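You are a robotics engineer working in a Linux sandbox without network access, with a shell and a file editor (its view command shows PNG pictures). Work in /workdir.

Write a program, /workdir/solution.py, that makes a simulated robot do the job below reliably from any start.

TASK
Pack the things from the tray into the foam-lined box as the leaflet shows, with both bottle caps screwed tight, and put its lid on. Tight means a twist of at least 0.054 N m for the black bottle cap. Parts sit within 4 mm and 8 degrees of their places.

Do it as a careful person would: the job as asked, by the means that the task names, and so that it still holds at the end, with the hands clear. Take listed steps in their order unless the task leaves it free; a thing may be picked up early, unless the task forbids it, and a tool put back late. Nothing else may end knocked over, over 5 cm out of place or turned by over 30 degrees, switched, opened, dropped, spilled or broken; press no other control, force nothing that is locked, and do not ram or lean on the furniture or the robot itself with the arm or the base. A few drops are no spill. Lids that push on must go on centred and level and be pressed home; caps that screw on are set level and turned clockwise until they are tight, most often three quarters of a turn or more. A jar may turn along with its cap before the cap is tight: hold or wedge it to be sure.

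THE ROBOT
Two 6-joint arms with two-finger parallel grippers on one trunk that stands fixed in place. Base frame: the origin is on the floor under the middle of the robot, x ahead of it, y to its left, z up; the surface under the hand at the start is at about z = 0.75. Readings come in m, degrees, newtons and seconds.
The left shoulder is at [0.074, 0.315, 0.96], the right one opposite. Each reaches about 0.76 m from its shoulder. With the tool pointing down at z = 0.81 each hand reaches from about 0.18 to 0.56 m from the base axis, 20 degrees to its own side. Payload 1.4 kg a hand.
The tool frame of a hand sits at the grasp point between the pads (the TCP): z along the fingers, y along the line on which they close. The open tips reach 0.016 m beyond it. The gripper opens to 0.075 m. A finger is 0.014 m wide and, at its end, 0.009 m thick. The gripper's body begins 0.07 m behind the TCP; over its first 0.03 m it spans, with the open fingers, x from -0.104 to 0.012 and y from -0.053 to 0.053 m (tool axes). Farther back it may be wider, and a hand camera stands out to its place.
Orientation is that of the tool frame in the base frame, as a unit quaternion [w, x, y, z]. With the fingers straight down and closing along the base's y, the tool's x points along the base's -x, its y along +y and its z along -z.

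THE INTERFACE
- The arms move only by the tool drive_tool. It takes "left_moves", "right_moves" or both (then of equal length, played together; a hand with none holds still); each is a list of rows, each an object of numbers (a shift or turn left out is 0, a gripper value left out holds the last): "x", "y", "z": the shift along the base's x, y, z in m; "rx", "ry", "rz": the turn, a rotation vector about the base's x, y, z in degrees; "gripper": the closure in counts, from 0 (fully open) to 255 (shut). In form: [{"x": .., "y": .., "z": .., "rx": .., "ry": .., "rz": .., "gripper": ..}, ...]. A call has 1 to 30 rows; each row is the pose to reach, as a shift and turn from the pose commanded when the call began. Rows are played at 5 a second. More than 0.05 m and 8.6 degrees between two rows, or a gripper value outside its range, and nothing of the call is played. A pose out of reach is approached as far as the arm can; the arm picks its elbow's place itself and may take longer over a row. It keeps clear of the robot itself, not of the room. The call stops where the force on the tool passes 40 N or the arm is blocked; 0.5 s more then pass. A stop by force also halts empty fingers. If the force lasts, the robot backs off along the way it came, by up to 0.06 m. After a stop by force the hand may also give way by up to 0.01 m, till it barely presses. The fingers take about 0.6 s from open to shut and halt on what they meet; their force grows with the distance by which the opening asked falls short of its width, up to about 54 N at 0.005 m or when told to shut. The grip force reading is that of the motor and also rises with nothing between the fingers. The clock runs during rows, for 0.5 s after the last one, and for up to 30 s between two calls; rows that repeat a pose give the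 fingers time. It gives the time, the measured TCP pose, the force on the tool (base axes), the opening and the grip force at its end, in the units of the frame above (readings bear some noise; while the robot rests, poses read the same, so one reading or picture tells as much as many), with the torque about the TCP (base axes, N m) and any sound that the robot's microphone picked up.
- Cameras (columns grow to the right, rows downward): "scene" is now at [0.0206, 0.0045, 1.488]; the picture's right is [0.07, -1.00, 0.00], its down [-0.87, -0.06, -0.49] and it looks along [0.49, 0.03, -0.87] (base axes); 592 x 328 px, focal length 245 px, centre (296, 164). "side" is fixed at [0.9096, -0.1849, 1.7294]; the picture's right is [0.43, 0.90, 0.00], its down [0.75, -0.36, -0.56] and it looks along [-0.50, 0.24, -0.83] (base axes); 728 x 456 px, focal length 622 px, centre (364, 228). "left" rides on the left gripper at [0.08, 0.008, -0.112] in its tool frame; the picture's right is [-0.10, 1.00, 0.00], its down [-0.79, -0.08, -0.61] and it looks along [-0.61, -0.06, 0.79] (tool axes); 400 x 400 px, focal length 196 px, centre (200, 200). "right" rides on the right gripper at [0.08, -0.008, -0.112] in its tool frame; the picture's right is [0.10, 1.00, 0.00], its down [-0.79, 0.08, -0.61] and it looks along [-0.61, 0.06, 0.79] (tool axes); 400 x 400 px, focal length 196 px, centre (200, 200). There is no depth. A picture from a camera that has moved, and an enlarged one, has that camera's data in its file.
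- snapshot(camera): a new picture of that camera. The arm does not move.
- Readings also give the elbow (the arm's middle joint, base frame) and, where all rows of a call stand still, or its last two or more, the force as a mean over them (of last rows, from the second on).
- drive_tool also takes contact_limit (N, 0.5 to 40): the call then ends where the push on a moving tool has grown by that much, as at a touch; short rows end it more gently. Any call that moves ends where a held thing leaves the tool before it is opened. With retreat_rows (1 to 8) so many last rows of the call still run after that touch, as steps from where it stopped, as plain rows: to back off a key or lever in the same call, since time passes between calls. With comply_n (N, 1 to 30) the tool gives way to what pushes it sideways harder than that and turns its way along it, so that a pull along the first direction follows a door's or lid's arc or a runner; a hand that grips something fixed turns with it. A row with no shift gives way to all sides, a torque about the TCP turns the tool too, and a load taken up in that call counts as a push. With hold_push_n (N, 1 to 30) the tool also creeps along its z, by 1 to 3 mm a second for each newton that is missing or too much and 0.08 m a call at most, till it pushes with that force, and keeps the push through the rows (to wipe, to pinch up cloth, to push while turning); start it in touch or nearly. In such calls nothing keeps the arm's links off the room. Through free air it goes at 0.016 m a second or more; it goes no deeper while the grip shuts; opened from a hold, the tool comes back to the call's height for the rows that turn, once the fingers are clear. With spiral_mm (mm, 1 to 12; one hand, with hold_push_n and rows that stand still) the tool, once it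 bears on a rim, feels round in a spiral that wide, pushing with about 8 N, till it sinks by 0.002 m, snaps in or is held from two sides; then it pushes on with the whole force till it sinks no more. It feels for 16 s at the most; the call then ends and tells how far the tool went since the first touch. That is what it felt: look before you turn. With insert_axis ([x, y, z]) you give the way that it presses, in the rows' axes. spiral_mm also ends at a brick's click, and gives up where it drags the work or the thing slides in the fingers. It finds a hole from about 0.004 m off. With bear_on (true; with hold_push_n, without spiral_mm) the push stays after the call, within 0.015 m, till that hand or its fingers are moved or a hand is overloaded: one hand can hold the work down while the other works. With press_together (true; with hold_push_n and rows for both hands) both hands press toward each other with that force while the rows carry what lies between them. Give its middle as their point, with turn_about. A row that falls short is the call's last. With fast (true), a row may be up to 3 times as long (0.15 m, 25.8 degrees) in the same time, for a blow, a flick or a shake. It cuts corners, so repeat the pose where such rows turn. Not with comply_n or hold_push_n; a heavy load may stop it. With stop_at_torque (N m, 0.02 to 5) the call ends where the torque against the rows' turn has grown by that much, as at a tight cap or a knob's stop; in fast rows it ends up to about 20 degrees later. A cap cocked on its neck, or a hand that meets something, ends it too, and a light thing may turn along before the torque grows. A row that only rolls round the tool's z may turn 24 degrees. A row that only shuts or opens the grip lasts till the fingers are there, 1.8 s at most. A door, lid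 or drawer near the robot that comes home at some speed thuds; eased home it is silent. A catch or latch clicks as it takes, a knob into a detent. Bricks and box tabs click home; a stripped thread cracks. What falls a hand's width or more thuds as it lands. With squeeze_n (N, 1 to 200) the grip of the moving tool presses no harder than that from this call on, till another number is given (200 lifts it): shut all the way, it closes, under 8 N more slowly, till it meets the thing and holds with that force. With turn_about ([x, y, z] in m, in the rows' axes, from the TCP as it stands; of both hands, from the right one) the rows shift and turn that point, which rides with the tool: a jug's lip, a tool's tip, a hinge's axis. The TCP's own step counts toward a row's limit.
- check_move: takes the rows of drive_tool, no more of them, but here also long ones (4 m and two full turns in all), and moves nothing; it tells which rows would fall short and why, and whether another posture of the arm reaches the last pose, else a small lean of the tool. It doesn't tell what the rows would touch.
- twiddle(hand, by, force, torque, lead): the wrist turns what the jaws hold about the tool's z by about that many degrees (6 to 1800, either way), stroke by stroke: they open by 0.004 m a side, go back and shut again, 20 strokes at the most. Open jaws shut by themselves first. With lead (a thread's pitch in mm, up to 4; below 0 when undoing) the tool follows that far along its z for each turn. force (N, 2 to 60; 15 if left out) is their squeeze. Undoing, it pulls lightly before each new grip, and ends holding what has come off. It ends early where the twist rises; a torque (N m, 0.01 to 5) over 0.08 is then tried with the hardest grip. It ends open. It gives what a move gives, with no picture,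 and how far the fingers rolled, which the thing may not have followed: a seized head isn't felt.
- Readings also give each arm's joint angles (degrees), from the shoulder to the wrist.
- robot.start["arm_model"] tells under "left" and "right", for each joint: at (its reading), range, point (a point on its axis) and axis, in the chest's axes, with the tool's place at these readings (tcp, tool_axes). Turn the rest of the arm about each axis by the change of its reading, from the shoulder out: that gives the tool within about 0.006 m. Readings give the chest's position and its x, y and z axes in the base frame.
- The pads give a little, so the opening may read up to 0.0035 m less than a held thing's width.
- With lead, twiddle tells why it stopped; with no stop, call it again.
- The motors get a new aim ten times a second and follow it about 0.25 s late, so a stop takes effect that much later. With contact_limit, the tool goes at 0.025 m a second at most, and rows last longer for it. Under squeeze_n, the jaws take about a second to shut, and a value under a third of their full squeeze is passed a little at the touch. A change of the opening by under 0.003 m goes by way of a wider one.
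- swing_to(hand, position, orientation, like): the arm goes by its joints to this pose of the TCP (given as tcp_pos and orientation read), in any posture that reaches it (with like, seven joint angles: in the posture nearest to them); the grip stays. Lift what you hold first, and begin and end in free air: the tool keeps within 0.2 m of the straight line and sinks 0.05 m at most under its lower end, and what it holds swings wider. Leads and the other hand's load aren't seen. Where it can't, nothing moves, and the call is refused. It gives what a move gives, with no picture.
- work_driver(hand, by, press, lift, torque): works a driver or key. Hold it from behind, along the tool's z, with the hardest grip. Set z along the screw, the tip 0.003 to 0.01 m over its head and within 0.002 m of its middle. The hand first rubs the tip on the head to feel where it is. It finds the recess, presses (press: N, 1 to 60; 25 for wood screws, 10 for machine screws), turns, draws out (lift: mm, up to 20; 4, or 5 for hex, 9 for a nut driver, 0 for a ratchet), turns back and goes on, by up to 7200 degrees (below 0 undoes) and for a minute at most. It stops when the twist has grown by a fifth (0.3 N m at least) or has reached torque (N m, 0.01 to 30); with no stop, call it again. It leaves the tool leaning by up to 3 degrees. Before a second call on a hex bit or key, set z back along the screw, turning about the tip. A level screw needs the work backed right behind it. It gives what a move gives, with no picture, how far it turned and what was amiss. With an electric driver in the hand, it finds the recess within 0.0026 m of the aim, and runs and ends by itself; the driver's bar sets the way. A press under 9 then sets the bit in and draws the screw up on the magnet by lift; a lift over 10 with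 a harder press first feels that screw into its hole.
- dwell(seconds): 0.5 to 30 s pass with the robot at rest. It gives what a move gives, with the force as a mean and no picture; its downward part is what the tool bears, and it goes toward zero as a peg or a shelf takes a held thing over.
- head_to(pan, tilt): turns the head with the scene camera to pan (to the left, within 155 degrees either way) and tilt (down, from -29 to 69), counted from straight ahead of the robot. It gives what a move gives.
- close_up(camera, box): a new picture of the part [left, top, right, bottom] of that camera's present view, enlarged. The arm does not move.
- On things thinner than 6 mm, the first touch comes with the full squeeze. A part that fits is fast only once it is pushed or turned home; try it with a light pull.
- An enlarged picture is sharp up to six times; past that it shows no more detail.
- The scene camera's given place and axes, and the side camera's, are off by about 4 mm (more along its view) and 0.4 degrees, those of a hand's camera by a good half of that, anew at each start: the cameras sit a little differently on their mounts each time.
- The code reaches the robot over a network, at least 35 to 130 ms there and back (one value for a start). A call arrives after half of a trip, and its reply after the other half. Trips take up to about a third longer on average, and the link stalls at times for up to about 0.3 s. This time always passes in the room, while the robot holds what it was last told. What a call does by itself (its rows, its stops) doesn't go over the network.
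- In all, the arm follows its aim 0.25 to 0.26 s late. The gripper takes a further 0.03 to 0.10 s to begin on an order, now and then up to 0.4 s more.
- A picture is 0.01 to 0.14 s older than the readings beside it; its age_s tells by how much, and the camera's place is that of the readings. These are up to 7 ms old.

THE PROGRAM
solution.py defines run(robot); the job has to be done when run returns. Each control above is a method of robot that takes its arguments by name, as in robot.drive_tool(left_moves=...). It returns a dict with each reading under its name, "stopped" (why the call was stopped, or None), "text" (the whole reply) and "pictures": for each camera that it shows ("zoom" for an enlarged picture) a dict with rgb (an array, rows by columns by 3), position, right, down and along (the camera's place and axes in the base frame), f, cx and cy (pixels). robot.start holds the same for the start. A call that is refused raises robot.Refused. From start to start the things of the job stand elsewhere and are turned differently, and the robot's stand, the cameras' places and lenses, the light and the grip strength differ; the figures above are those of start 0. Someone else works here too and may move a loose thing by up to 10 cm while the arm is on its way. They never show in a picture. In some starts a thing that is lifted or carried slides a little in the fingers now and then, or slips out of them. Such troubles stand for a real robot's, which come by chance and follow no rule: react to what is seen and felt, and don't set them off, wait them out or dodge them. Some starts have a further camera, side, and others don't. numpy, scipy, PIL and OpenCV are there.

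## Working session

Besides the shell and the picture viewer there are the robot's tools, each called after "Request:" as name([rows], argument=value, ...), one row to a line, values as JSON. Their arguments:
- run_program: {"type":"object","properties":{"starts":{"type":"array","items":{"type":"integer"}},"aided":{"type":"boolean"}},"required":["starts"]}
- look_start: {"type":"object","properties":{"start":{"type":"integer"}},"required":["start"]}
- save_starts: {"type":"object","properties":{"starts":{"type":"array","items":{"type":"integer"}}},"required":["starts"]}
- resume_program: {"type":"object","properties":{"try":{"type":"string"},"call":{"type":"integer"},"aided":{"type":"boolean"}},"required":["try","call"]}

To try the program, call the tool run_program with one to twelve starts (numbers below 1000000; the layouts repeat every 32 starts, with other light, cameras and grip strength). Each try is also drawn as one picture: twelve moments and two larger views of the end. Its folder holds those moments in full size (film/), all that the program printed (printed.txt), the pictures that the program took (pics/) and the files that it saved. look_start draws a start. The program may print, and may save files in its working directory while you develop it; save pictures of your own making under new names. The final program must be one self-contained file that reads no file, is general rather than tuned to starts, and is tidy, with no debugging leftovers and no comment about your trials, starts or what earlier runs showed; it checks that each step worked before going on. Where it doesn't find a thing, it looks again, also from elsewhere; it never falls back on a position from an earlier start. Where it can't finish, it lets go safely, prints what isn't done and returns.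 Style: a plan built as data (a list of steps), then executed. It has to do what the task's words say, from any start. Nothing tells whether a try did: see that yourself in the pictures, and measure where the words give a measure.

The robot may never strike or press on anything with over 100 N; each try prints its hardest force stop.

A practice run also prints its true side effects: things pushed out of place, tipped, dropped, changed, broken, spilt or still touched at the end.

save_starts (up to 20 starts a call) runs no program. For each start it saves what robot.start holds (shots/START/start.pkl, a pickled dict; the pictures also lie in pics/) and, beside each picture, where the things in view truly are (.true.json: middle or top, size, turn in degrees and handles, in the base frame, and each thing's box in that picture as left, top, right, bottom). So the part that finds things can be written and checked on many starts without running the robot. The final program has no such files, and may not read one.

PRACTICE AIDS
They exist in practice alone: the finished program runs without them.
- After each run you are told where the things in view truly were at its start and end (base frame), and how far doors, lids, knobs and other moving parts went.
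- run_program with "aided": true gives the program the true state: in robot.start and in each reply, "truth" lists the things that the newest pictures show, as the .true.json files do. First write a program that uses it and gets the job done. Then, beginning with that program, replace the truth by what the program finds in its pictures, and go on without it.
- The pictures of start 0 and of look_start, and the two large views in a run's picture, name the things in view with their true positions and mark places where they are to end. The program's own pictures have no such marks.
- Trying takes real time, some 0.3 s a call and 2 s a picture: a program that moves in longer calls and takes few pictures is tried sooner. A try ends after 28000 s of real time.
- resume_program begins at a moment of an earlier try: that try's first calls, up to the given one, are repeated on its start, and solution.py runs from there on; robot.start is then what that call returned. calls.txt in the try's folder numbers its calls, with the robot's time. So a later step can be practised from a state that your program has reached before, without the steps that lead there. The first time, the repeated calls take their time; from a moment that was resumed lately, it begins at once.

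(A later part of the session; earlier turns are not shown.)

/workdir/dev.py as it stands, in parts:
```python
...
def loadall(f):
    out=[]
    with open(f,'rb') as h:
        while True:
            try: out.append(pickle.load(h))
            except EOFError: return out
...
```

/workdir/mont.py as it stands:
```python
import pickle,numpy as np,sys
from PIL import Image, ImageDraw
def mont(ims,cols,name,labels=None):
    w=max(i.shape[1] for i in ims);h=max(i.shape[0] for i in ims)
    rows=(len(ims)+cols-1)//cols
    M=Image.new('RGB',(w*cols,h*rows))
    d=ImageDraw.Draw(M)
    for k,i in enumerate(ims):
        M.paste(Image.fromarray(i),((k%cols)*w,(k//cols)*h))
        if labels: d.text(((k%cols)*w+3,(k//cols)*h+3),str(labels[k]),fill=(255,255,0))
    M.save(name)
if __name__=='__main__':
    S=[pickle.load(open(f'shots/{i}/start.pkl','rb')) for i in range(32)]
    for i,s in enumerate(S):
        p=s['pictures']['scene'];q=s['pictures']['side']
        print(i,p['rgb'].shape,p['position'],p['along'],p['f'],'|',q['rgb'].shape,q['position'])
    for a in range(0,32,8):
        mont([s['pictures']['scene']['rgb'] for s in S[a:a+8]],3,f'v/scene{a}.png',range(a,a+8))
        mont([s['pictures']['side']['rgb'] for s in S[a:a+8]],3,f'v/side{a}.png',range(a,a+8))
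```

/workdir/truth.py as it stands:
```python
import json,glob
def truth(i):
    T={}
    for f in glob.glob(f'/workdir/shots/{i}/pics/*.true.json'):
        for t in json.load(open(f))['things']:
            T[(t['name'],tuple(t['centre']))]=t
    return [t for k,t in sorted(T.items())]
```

```bash
cd /workdir; for d in runs/03[3-7]_start* runs/040_start*; do grep -A12 " askew " $d/log.txt | awk -v d=$d '/ askew /{printf "\n%s %s", d, substr($0,1,95)} / grip /{if(!g){printf " | grip %s", $5}} / opening /{printf " op %s",$5} /TROUBLE/{printf " TROUBLE %s", substr($0,20,70)}' ; done | cut -c6-260
```

```text
034_start116 [326 563s 50c] battery left battery left askew cost 7.7 slant 48 tilt -20 [-1.227 -0.18  50.872 | grip 0.0232 op 0.0232
034_start116 [384 635s 56c] battery right battery left askew cost 7.2 slant 48 tilt 20 [ 1.227 -0.18  50.872 | grip 0.0226 op 0.0226
034_start116 [497 779s 64c] heater heater left askew cost 10.0 slant 62 tilt 20 [19.839  6.073 45.439] [ 0.4 | grip 0.0258 op 0.0258
034_start120 [402 730s 76c] battery left battery left askew cost 6.2 slant 32 tilt -10 [-1.739  0.787 53.221 | grip 0.0227 op 0.0227
034_start120 [432 772s 79c] battery right battery left askew cost 10.2 slant 48 tilt 20 [ 4.882  1.547 56.77 | grip 0.0227 op 0.0227
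034_start124 [489 1026s 125c] battery left battery left askew cost 6.2 slant 32 tilt -10 [-1.739  0.787 53.2 | grip 0.0228 op 0.0228
034_start124 [520 1070s 128c] battery right battery left askew cost 6.5 slant 32 tilt 10 [ 1.739  0.787 53.2 | grip 0.0225 op 0.0225
034_start124 [634 1220s 136c] heater heater left askew cost 7.1 slant 48 tilt -20 [-0.802 -0.582 37.426] [ 0 | grip 0.0264 op 0.0264
034_start125 [481 816s 68c] battery left battery left askew cost 6.7 slant 25 tilt 20 [ 0.735  2.73  54.222] | grip 0.0228 op 0.0228
034_start125 [545 897s 74c] battery right battery left askew cost 8.0 slant 61 tilt 10 [ 9.765 -1.212 57.609 | grip 0.0232 op 0.0228
034_start125 [605 975s 79c] charger charger left askew cost 5.8 slant 46 tilt -10 [ 5.388 -0.668 29.244] [-0 | grip 0.0264 op 0.0264
034_start126 [497 838s 87c] battery left battery left askew cost 9.7 slant 30 tilt -30 [ 0.     4.729 60.603 | grip 0.0225 op 0.0225
034_start126 [527 878s 90c] battery right battery left askew cost 9.3 slant 57 tilt 40 [ 2.369  3.761 49.129 | grip 0.0223 op 0.0223
034_start126 [762 1168s 107c] white reel white reel left askew cost 8.2 slant 61 tilt -10 [-20.884   1.255   | grip 0.0169 op 0.0169
034_start130 [601 1069s 118c] battery left battery left askew cost 9.3 slant 36 tilt 20 [ 0.815  5.661 56.58 | grip 0.0248 op 0.0227
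034_start130 [636 1119s 121c] battery right battery left askew cost 9.2 slant 33 tilt -30 [ 3.119  4.654 44. | grip 0.0224 op 0.0224
034_start130 [828 1444s 154c] adaptor adaptor left askew cost 6.3 slant 31 tilt 10 [ 4.844  1.07  40.675] [  | grip 0.0292 op 0.0292
034_start130 [892 1529s 159c] heater heater left askew cost 9.3 slant 62 tilt 20 [22.74   4.152 46.906] [ 0. | grip 0.0259 op 0.0259
034_start130 [1254 2157s 297c] green tube green tube left askew cost 5.3 slant 18 tilt 10 [-1.142  0.627 42. | grip 0.0181 op 0.0181
034_start131 [152 327s 66c] teal bottle teal bottle left askew cost 6.5 slant 25 tilt 20 [ 1.891 -1.458 40.4 | grip 0.0232 op 0.0232
034_start131 [466 864s 106c] soap soap left askew cost 6.6 slant 30 tilt 0 [-1.625  6.065 53.258] [0.966 0.2 | grip 0.0365 op 0.0365
034_start131 [521 947s 113c] battery left battery left askew cost 6.7 slant 18 tilt -10 [ 3.648 -3.086 63.10 | grip 0.0225 op 0.0225
034_start131 [581 1027s 118c] battery right battery left askew cost 6.8 slant 61 tilt 10 [ 7.362 -1.939 54.2 | grip 0.0228 op 0.0228
034_start131 [875 1425s 143c] green tube green tube left askew cost 5.8 slant 46 tilt -10 [ 5.949 -0.587 43. | grip 0.0173 op 0.0173
034_start141 [317 568s 46c] battery left battery left askew cost 6.0 slant 10 tilt -10 [ 0.     0.593 53.836 | grip 0.0228 op 0.0228
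034_start141 [353 618s 49c] battery right battery left askew cost 6.8 slant 61 tilt 10 [ 7.362 -1.939 54.242 | grip 0.0227 op 0.0227
034_start145 [489 794s 73c] white reel white reel left askew cost 5.4 slant 31 tilt -10 [-2.207  0.552 41.70 | grip 0.017 op 0.017
035_start147 [348 667s 84c] battery right battery left askew cost 7.3 slant 33 tilt 30 [-0.166  1.621 47.454 | grip 0.0226 op 0.0226
035_start147 [550 955s 118c] white reel white reel left askew cost 6.7 slant 46 tilt -10 [-0.744  4.419 42.9 | grip 0.0378 op 0.0373
035_start148 [328 592s 83c] battery left battery left askew cost 7.8 slant 48 tilt -20 [-1.227 -0.18  50.872 | grip 0.0227 op 0.0227
035_start148 [391 671s 92c] battery right battery left askew cost 7.2 slant 48 tilt 20 [ 1.227 -0.18  50.872 | grip 0.0228 op 0.0228
035_start148 [917 1449s 199c] white reel white reel left askew cost 11.2 slant 64 tilt 40 [15.463  5.495 43. | grip 0.0172 op 0.0172
035_start156 [335 646s 89c] battery left battery left askew cost 6.3 slant 31 tilt -10 [-1.739  0.787 53.221 | grip 0.0228 op 0.0228
035_start156 [364 692s 94c] battery right battery left askew cost 6.3 slant 31 tilt 10 [ 1.739  0.787 53.221 | grip 0.0226 op 0.0225
035_start156 [609 1079s 126c] heater heater left askew cost 7.2 slant 48 tilt -20 [-0.802 -0.582 37.426] [ 0 | grip 0.026 op 0.026
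035_start157 [610 970s 109c] battery left battery left askew cost 6.7 slant 25 tilt 20 [-0.196  2.342 50.505 | grip 0.023 op 0.023
035_start157 [664 1048s 120c] battery right battery left askew cost 8.2 slant 61 tilt 10 [ 9.765 -1.212 57.6 | grip 0.0235 op 0.023
035_start157 [721 1129s 130c] charger charger left askew cost 5.8 slant 46 tilt -10 [ 5.388 -0.668 29.244] [ | grip 0.0261 op 0.0261
035_start165 [343 697s 143c] cap brown cap left askew cost 8.2 slant 45 tilt 0 [-11.953  -0.     21.474] [0. | grip 0.02 op 0.02
035_start165 [489 950s 169c] battery left battery left askew cost 8.2 slant 48 tilt 20 [ 1.227 -0.18  50.872 | grip 0.0225 op 0.0225
035_start165 [557 1044s 180c] battery right battery left askew cost 7.5 slant 62 tilt 20 [ 7.429  0.288 55.8 | grip 0.0226 op 0.0226
035_start166 [785 1419s 231c] white reel white reel left askew cost 6.7 slant 48 tilt -20 [-1.831  0.052 39. | grip 0.0175 op 0.0175
036_start200 [584 1067s 166c] white reel white reel left askew cost 6.5 slant 48 tilt -20 [ 4.755 -1.297 42. | grip 0.0172 op 0.0172
036_start200 [776 1423s 227c] white tube white tube left askew cost 17.4 slant 0 tilt -0 [ 2.505 10.    28.4 | grip 0.0226 op 0.0226
036_start200 [868 1637s 273c] white tube white tube left askew cost 15.6 slant 1 tilt -1 [ 1.929 13.    27.5 | grip 0.0217 op 0.0217
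036_start200 [952 1763s 299c] white tube white tube left askew cost 17.5 slant 0 tilt -0 [ 2.505 10.    28.4 | grip 0.0227 op 0.0227
036_start201 [444 829s 145c] heater heater left askew cost 5.7 slant 46 tilt -10 [-2.559  0.287 39.483] [ 0. | grip 0.0261 TROUBLE UBLE pack the plugs Lost('the heater has slipped out of the fingers') 
036_start202 [504 1009s 158c] battery left battery left askew cost 5.7 slant 10 tilt -10 [ 0.     0.593 53.8 | grip 0.0222 op 0.0222
036_start202 [572 1107s 172c] battery right battery left askew cost 6.1 slant 46 tilt 10 [ 2.809  0.396 52.7 | grip 0.023 op 0.0227
036_start203 [489 928s 169c] battery left battery left askew cost 6.2 slant 18 tilt -10 [ 2.17  -4.332 54.57 | grip 0.0227 op 0.0227
036_start203 [555 1025s 181c] battery right battery left askew cost 6.4 slant 25 tilt 20 [ 0.47   0.952 51.1 | grip 0.0226 op 0.0226
036_start203 [734 1261s 205c] heater heater left askew cost 7.7 slant 60 tilt 0 [ 9.886  2.377 45.5  ] [ 0.5 TROUBLE OUBLE pack the plugs Trouble('the fingers did not get round the heater
036_start203 [787 1387s 215c] heater heater left askew cost 7.6 slant 52 tilt 30 [ 3.681  3.359 39.889] [-0. | grip 0.0258 TROUBLE OUBLE pack the plugs Lost('the heater has slipped out of the fingers')
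036_start203 [860 1563s 251c] heater heater left askew cost 15.1 slant 61 tilt 1 [-23.5    -6.329   0.396] [ | grip 0.0 TROUBLE OUBLE pack the plugs Lost('the fingers missed the heater') pick:1952<p
036_start206 [446 944s 229c] battery right battery left askew cost 6.5 slant 46 tilt 10 [ 3.037 -1.042 52.90 | grip 0.0224 op 0.0224
036_start207 [346 662s 123c] battery left battery left askew cost 5.7 slant 10 tilt 10 [ 0.     0.593 53.836 | grip 0.0228 op 0.0228
036_start207 [377 708s 128c] battery right battery left askew cost 6.7 slant 61 tilt 10 [ 6.904  0.267 53.92 | grip 0.023 op 0.023
037_start208 [323 597s 90c] battery left battery left askew cost 6.3 slant 25 tilt -20 [-0.47   0.952 51.146 | grip 0.0223 op 0.0223
037_start208 [350 643s 97c] battery right battery left askew cost 7.0 slant 25 tilt 20 [ 1.505  1.57  54.785 | grip 0.0225 op 0.0225
037_start208 [511 869s 130c] white reel white reel left askew cost 7.6 slant 60 tilt 0 [-9.394  3.23  46.5   | grip 0.0171 op 0.0171
037_start209 [497 903s 139c] white reel white reel left askew cost 5.6 slant 31 tilt -10 [-2.207  0.552 41.7 | grip 0.0172 op 0.0172
037_start211 [373 738s 132c] battery right battery left askew cost 7.3 slant 33 tilt 30 [-0.166  1.621 47.45 | grip 0.0224 op 0.0224
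037_start211 [573 1029s 179c] white reel white reel left askew cost 6.7 slant 46 tilt -10 [-0.744  4.419 42. | grip 0.0399 op 0.0398
037_start215 [488 1184s 369c] battery right battery left askew cost 5.8 slant 18 tilt 10 [ 1.028  0.571 53.7 | grip 0.0226 op 0.0226
037_start216 [253 605s 199c] cap brown cap left askew cost 8.4 slant 45 tilt -0 [-9.904  0.    19.353] [0. 1 | grip 0.0199 op 0.0198
037_start216 [358 780s 219c] battery left battery left askew cost 6.3 slant 31 tilt -10 [-3.714  0.884 56.66 | grip 0.0228 op 0.0227
037_start216 [414 863s 233c] battery right battery left askew cost 9.3 slant 41 tilt 30 [-0.696  0.967 47.46 | grip 0.0226 op 0.0226
037_start217 [382 704s 117c] battery right battery left askew cost 6.3 slant 20 tilt 20 [ 0.     0.969 51.19 | grip 0.0229 op 0.0229
040_start220 [332 665s 102c] battery left battery left askew cost 6.3 slant 31 tilt 10 [ 1.739  0.787 53.221 | grip 0.0227 op 0.0227
040_start220 [368 720s 110c] battery right battery left askew cost 6.8 slant 32 tilt -10 [-1.739  0.787 53.2 | grip 0.0226 op 0.0226
040_start220 [483 882s 128c] heater heater left askew cost 7.5 slant 48 tilt -20 [-0.802 -0.582 37.426] [ 0. | grip 0.026 op 0.026
040_start221 [454 858s 158c] battery left battery left askew cost 6.8 slant 25 tilt 20 [-0.196  2.342 50.505 | grip 0.023 op 0.0229
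040_start221 [509 930s 169c] battery right battery left askew cost 8.3 slant 61 tilt 10 [ 9.765 -1.212 57.60 | grip 0.0234 op 0.0228
040_start221 [565 1012s 180c] charger charger left askew cost 5.8 slant 46 tilt -10 [ 5.388 -0.668 29.244] [ | grip 0.0263 op 0.0263
040_start222 [88 226s 66c] teal bottle teal bottle left askew cost 5.8 slant 31 tilt 10 [ 1.703 -0.754 39.52 | grip 0.023 op 0.023
040_start222 [283 564s 152c] cap brown cap left askew cost 8.0 slant 10 tilt -10 [-1.984  0.532 24.392] [-0. | grip 0.0198 op 0.0198
040_start222 [443 889s 190c] battery left battery left askew cost 10.4 slant 30 tilt -30 [ 0.     4.729 60.6 | grip 0.0224 TROUBLE UBLE pack the soap and the batteries Lost('the battery has slipped out
040_start222 [514 1067s 239c] battery left battery left askew cost 11.0 slant 57 tilt 40 [ 2.369  3.761 49.1 TROUBLE OUBLE pack the soap and the batteries Trouble('the fingers did not get
040_start222 [572 1197s 252c] battery left battery left askew cost 14.8 slant 57 tilt 40 [ 2.369  3.761 49.1 | grip 0.0222 op 0.0222
040_start223 [119 275s 75c] brown bottle brown bottle left askew cost 7.8 slant 0 tilt -0 [-0.134  0.5   57. | grip 0.0227 op 0.0227 TROUBLE BLE pack the bottles Trouble('the left arm was stopped: stopped in row
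040_start224 [226 475s 136c] battery None left askew cost 5.2 slant 10 tilt 10 [ 0.     0.593 53.836] [-0.   | grip 0.0228 op 0.0228
040_start224 [329 658s 155c] soap soap left askew cost 6.0 slant 31 tilt -10 [-4.118  0.714 46.984] [ 0.     | grip 0.0198 op 0.0195
040_start224 [382 745s 169c] battery right battery left askew cost 7.6 slant 15 tilt 0 [ 1.038  4.03  64.557 | grip 0.0221 op 0.0221
040_start226 [567 1242s 365c] battery left battery left askew cost 9.4 slant 30 tilt -30 [ 0.     4.729 60.6 | grip 0.0231 op 0.0227
040_start226 [625 1327s 374c] battery right battery left askew cost 9.3 slant 33 tilt -30 [ 3.119  4.654 44. | grip 0.0231 op 0.0225
040_start226 [889 1655s 405c] heater heater left askew cost 8.9 slant 62 tilt 20 [22.74   4.152 46.906] [ 0. | grip 0.0259 op 0.0259
040_start227 [120 282s 75c] teal bottle teal bottle left askew cost 6.1 slant 25 tilt 20 [ 1.246 -0.422 36.8 | grip 0.0233 op 0.0233
040_start227 [434 749s 137c] soap soap left askew cost 6.8 slant 30 tilt 0 [-1.625  6.065 53.258] [0.966 0.2 | grip 0.0365 op 0.0365
040_start227 [489 837s 149c] battery left battery left askew cost 6.7 slant 31 tilt 10 [ 5.212  0.888 61.265 | grip 0.0228 op 0.0228
040_start227 [521 886s 155c] battery right battery left askew cost 6.8 slant 61 tilt 10 [ 7.362 -1.939 54.24 | grip 0.023 op 0.0229
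040_start227 [815 1288s 204c] green tube green tube left askew cost 5.7 slant 46 tilt -10 [ 3.121 -0.433 41. | grip 0.018 op 0.018
040_start228 [293 572s 130c] cap brown cap left askew cost 9.5 slant 45 tilt 0 [-8.879 -0.    19.353] [0. 1. | grip 0.0198 op 0.0198
040_start228 [422 774s 151c] battery left battery left askew cost 6.8 slant 25 tilt 20 [ 0.47   0.952 51.146 | grip 0.0227 op 0.0226
040_start228 [460 823s 157c] battery right battery left askew cost 8.0 slant 52 tilt 30 [ 4.498  3.136 53.96 | grip 0.0225 op 0.0225
040_start229 [382 772s 180c] cap brown cap left askew cost 8.2 slant 45 tilt 0 [-11.953   0.     21.474] [0. | grip 0.0202 op 0.02
040_start229 [545 1040s 211c] battery left battery left askew cost 8.3 slant 48 tilt 20 [ 1.227 -0.18  50.87 | grip 0.0232 op 0.0228
040_start229 [615 1140s 223c] battery right battery left askew cost 7.5 slant 62 tilt 20 [ 5.114 -0.77  52.7 | grip 0.0237 op 0.0237
040_start230 [611 1083s 224c] white reel white reel left askew cost 6.5 slant 46 tilt -10 [-3.065  0.059 41. | grip 0.017 op 0.017
040_start231 [338 647s 108c] battery right battery left askew cost 6.2 slant 18 tilt -10 [ 2.17  -4.332 54.5 | grip 0.0229 op 0.0229grep: runs/033_start107/log.txt: No such file or directory
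grep: runs/033_start108/log.txt: No such file or directory
grep: runs/033_start110/log.txt: No such file or directory
grep: runs/033_start113/log.txt: No such file or directory
```

```bash
cd /workdir; awk -F'[][ ]' '$2>=430 && $2<=760' runs/040_start222/log.txt | cut -c1-190 | grep -v "around\| box " | head -120
```

```text
[431 872s 185c]  hold 0.93 0.93 85 [0.2 0.1 -0.2 | 0.2 -0.0 0.2] [0.2 0.1 -0.3 | 0.2 -0.1 0.3] 1
[431 872s 185c]  opening 0.0333
[433 876s 186c]  hold 0.93 0.93 85 [0.2 0.1 -0.3 | 0.2 0.0 0.1] [0.1 -0.2 -0.6 | 0.7 0.0 0.2] 1
[436 880s 186c]  hold 0.89 0.89 86 [0.2 0.3 -0.3 | 0.4 -0.0 -0.0] [0.2 0.3 -0.4 | 0.6 -0.0 -0.0] 1
[438 883s 186c]  at [-0.0 -0.8 3.6 | 0.1 -0.1 0.0]
[439 884s 186c]  in [-0.5 0.2 -8.8 | -0.3 0.3 -0.1] [ 2.3 -2.5 -0.1] probe 9
[443 889s 187c]  seated soap 0.94 0.94 89 [0.2 -0.8 -0.0 | -0.5 0.1 0.1] [0.2 -1.0 -0.0 | -0.6 0.1 0.1]
[443 889s 190c] battery left battery left askew cost 10.4 slant 30 tilt -30 [ 0.     4.729 60.603] [ 0.     0.866 -0.5  ]
[447 901s 191c]  sight 0.89 315 [0.3 -0.1 0.5 | -0.1 0.1 -0.4]
[451 904s 191c]  sight 0.87 333 [0.4 0.5 -0.6 | 0.0 -0.2 0.0]
[452 905s 191c]  down [-0.2 3.0 3.2 | -0.4 0.1 -0.1] [ 3.5 -0.1  0.6]
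[457 908s 191c]  last sight 0.82 319 [-0.4 0.3 -0.3 | -0.1 -0.2 0.1]
[458 910s 191c]  grip 0.0224 0.036000000000000004 [0.6 -1.7 -2.5 | 0.1 0.2 0.1] [-0.1 -1.1  0.8]
[462 915s 191c] TROUBLE pack the soap and the batteries Lost('the battery has slipped out of the fingers') check_hold:1984<look_at_hold:2008<pick:1977<pack:1889<attempt:2349
[462 915s 191c] == pack the soap and the batteries 2
[471 936s 195c] spot 0.89 1486 [ 0.461 -0.052  0.75 ] -91.55764230101182
[471 936s 195c] follow [-0.2 0.1 0.9 | 0.1 -0.2 0.1]
[478 955s 198c] spot 0.94 828 [ 0.474 -0.361  0.75 ] -90.9792099791098
[507 1023s 201c] tray 0.77 1279 [-0.5 1.3 -0.6 | -0.0 -0.0 -0.1]
[507 1023s 218c] seek battery True 0.65 [0.667 0.341 0.754] 1.0
[507 1023s 235c] seek battery False 0.99 [0.658 0.341 0.765] 0.1
[514 1067s 236c] confirm battery [(0.88, 229), (0.86, 276), (0.85, 265)] [0.66  0.34  0.764]
[514 1067s 239c] battery left battery left askew cost 11.0 slant 57 tilt 40 [ 2.369  3.761 49.129] [-0.    -0.766  0.643]
[517 1078s 239c]  sight 0.87 208 [-0.6 -0.7 -1.4 | -0.0 -0.0 -1.3]
[524 1083s 239c]  sight 0.88 218 [-0.3 -1.7 0.5 | 0.1 -0.0 -0.1]
[525 1084s 239c]  down [-4.8 6.0 -3.3 | -0.9 -0.4 0.1] [-1.1 -0.4  0.1]
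[525 1084s 239c] TROUBLE pack the soap and the batteries Trouble('the fingers did not get round the battery') reach_round:1961<pick:1964<pack:1889<attempt:2349
[525 1084s 239c] == pack the soap and the batteries 2
[536 1109s 243c] spot 0.9 1341 [ 0.461 -0.052  0.75 ] -91.65594018064522
[536 1109s 243c] follow [0.1 0.3 0.1 | -0.0 -0.0 -0.1]
[543 1128s 247c] spot 0.9 760 [ 0.474 -0.362  0.75 ] -91.08842026285103
[572 1197s 249c] tray 0.84 1024 [3.5 -1.0 -0.8 | 0.1 -0.0 -0.1]
[572 1197s 252c] battery left battery left askew cost 14.8 slant 57 tilt 40 [ 2.369  3.761 49.129] [-0.    -0.766  0.643]
[574 1204s 252c]  sight 0.82 212 [0.1 0.6 0.3 | -0.0 -0.0 0.1]
[579 1207s 252c]  sight 0.92 219 [-0.0 -1.1 -0.4 | -0.3 0.1 0.1]
[580 1208s 252c]  down [-2.6 5.4 -2.1 | -0.6 -0.3 0.2] [ 3.7  0.4 -0.6]
[584 1210s 252c]  last sight 0.91 179 [0.2 0.2 0.2 | 0.1 0.0 -0.4]
[585 1212s 252c]  grip 0.0222 0.048 [-3.9 5.3 0.1 | -1.0 -0.7 0.2] [-1.4  0.5  0.7]
[591 1218s 253c]  hold 0.7 0.91 243 [0.3 -0.0 -0.7 | -0.0 -0.6 0.0] [0.2 -0.1 -7.8 | -0.0 -0.3 0.0] 1
[591 1218s 253c]  opening 0.0222
[591 1218s 254c]  replanned True 5.3996643397656285
[594 1227s 254c]  hold 0.81 0.89 245 [-1.1 -0.7 -0.7 | -0.2 0.7 0.6] [-3.0 0.7 -0.9 | 0.2 2.0 -0.3] 1
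[597 1231s 255c]  hold 0.79 0.82 137 [-1.8 -0.7 -0.6 | -0.8 1.9 -0.0] [-3.6 0.4 -0.4 | 0.4 2.5 0.1] 1
[600 1236s 255c]  at [0.2 -2.0 4.1 | -0.3 -0.1 0.1]
[601 1237s 255c]  in [-0.8 -0.9 -6.2 | -0.3 0.2 -0.1] [ 3.4 -1.1 -1.9] probe 9
[605 1240s 255c]  seated battery 0.94 0.94 94 [1.0 -0.1 -0.1 | 0.4 -0.7 -0.2] [2.0 -0.2 0.6 | 0.3 -0.3 -0.3]
[605 1240s 273c] awkward battery
[605 1240s 316c] TROUBLE pack the soap and the batteries Trouble('no way was found to pack the right battery') choose:1854<choose:1857<pack:1885<attempt:2349
[605 1240s 316c] == pack the soap and the batteries 2
[613 1292s 319c] spot 0.89 1280 [ 0.461 -0.052  0.75 ] -91.65394038741258
[613 1292s 319c] follow [0.0 0.1 0.3 | 0.1 0.1 -0.0]
[620 1311s 322c] spot 0.92 823 [ 0.474 -0.36   0.75 ] -91.02164608286812
[648 1380s 324c] tray 0.84 809 [-2.4 0.7 -1.3 | 0.1 0.0 0.3]
[648 1380s 371c] TROUBLE pack the soap and the batteries Trouble('no way was found to pack the right battery') choose:1854<pack:1885<attempt:2349
[648 1380s 371c] == pack the soap and the batteries 2
[656 1431s 373c] spot 0.92 1389 [ 0.461 -0.051  0.75 ] -91.62304693919957
[656 1431s 373c] follow [-0.6 -0.1 0.1 | -0.0 -0.0 0.0]
[663 1449s 375c] spot 0.94 820 [ 0.474 -0.361  0.75 ] -90.88205696645032
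[692 1515s 377c] tray 0.85 942 [-0.5 -0.5 -0.1 | 0.1 0.1 -0.5]
[692 1515s 410c] TROUBLE pack the soap and the batteries Trouble('no way was found to pack the right battery') choose:1854<pack:1885<attempt:2349
[692 1515s 410c] == pack the soap and the batteries 2
[700 1565s 412c] spot 0.89 1237 [ 0.461 -0.052  0.75 ] -91.66051162817514
[700 1565s 412c] follow [0.3 0.3 0.3 | -0.0 -0.0 -0.0]
[707 1582s 414c] spot 0.91 763 [ 0.474 -0.361  0.75 ] -90.91630113565894
[736 1650s 416c] tray 0.84 1036 [0.5 -0.7 1.8 | -0.1 -0.1 0.3]
[736 1650s 448c] TROUBLE pack the soap and the batteries Trouble('no way was found to pack the right battery') choose:1854<pack:1885<attempt:2349
[736 1650s 448c] == pack the soap and the batteries 2
[744 1700s 451c] spot 0.88 1252 [ 0.461 -0.052  0.75 ] -91.64684038955528
[744 1700s 451c] follow [0.5 0.0 0.3 | -0.0 -0.0 0.0]
[751 1719s 454c] spot 0.95 831 [ 0.473 -0.361  0.75 ] -91.09756580370919
```

```bash
cd /workdir; cat > t107.py <<'E'
from dev import *
import collections
H=collections.Counter();B=collections.Counter();ex=[]
for d in sorted(glob.glob('runs/0*_start*')):
    if not os.path.exists(d+'/rec.pkl') or int(d[5:8]) not in (*range(1,34),34,36,40): continue
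    try: rec=loadall(d+'/rec.pkl')
    except Exception as e: continue
    for n,name,k,r in rec[1:]:
        if name!='drive_tool': continue
        side='left' if 'left_moves' in k else 'right'
        e=r[side+'_joint angles'][3]-90
        b=int(np.floor(e/2)*2)
        if e<-46:
            H[b]+=1
            if 'out of reach' in r['text']: B[b]+=1;ex.append((d,n,e,[l for l in r['text'].split('\n') if 'reach' in l][0][:150]))
for b in sorted(H): print(b,H[b],B[b])
for e in ex[-12:]: print(e)
E
python t107.py
```

```text
-76 1 1
-74 4 1
-72 3 1
-70 4 1
-68 2 0
-66 12 1
-64 29 0
-62 47 0
-60 82 0
-58 139 0
-56 202 0
-54 527 0
-52 659 0
-50 805 1
-48 717 0
('runs/030_start103', 55, -48.4, 'left hand out of reach, approached as far as the arm can: row 3 (row 3: joint 4 at its end (1 is at the shoulder); short by 0.009 m and 1.0 degrees)')
('runs/031_start109', 356, -64.5, 'left hand out of reach, approached as far as the arm can: row 19 (row 19: joint 4 at its end (1 is at the shoulder); short by 0.012 m and 7.0 degrees)')
('runs/031_start109', 384, -69.1, "left hand out of reach, approached as far as the arm can: row 15 (row 15: the arm can't take that pose from this posture; short by 0.01 m and 2.0 degr")
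('runs/031_start109', 413, -73.0, "left hand out of reach, approached as far as the arm can: row 15 (row 15: the arm can't take that pose from this posture; short by 0.014 m and 4.0 deg")
('runs/031_start109', 442, -74.2, "left hand out of reach, approached as far as the arm can: row 15 (row 15: the arm can't take that pose from this posture; short by 0.019 m and 5.0 deg")
('runs/031_start109', 470, -71.1, "left hand out of reach, approached as far as the arm can: row 15 (row 15: the arm can't take that pose from this posture; short by 0.01 m and 2.0 degr")
```

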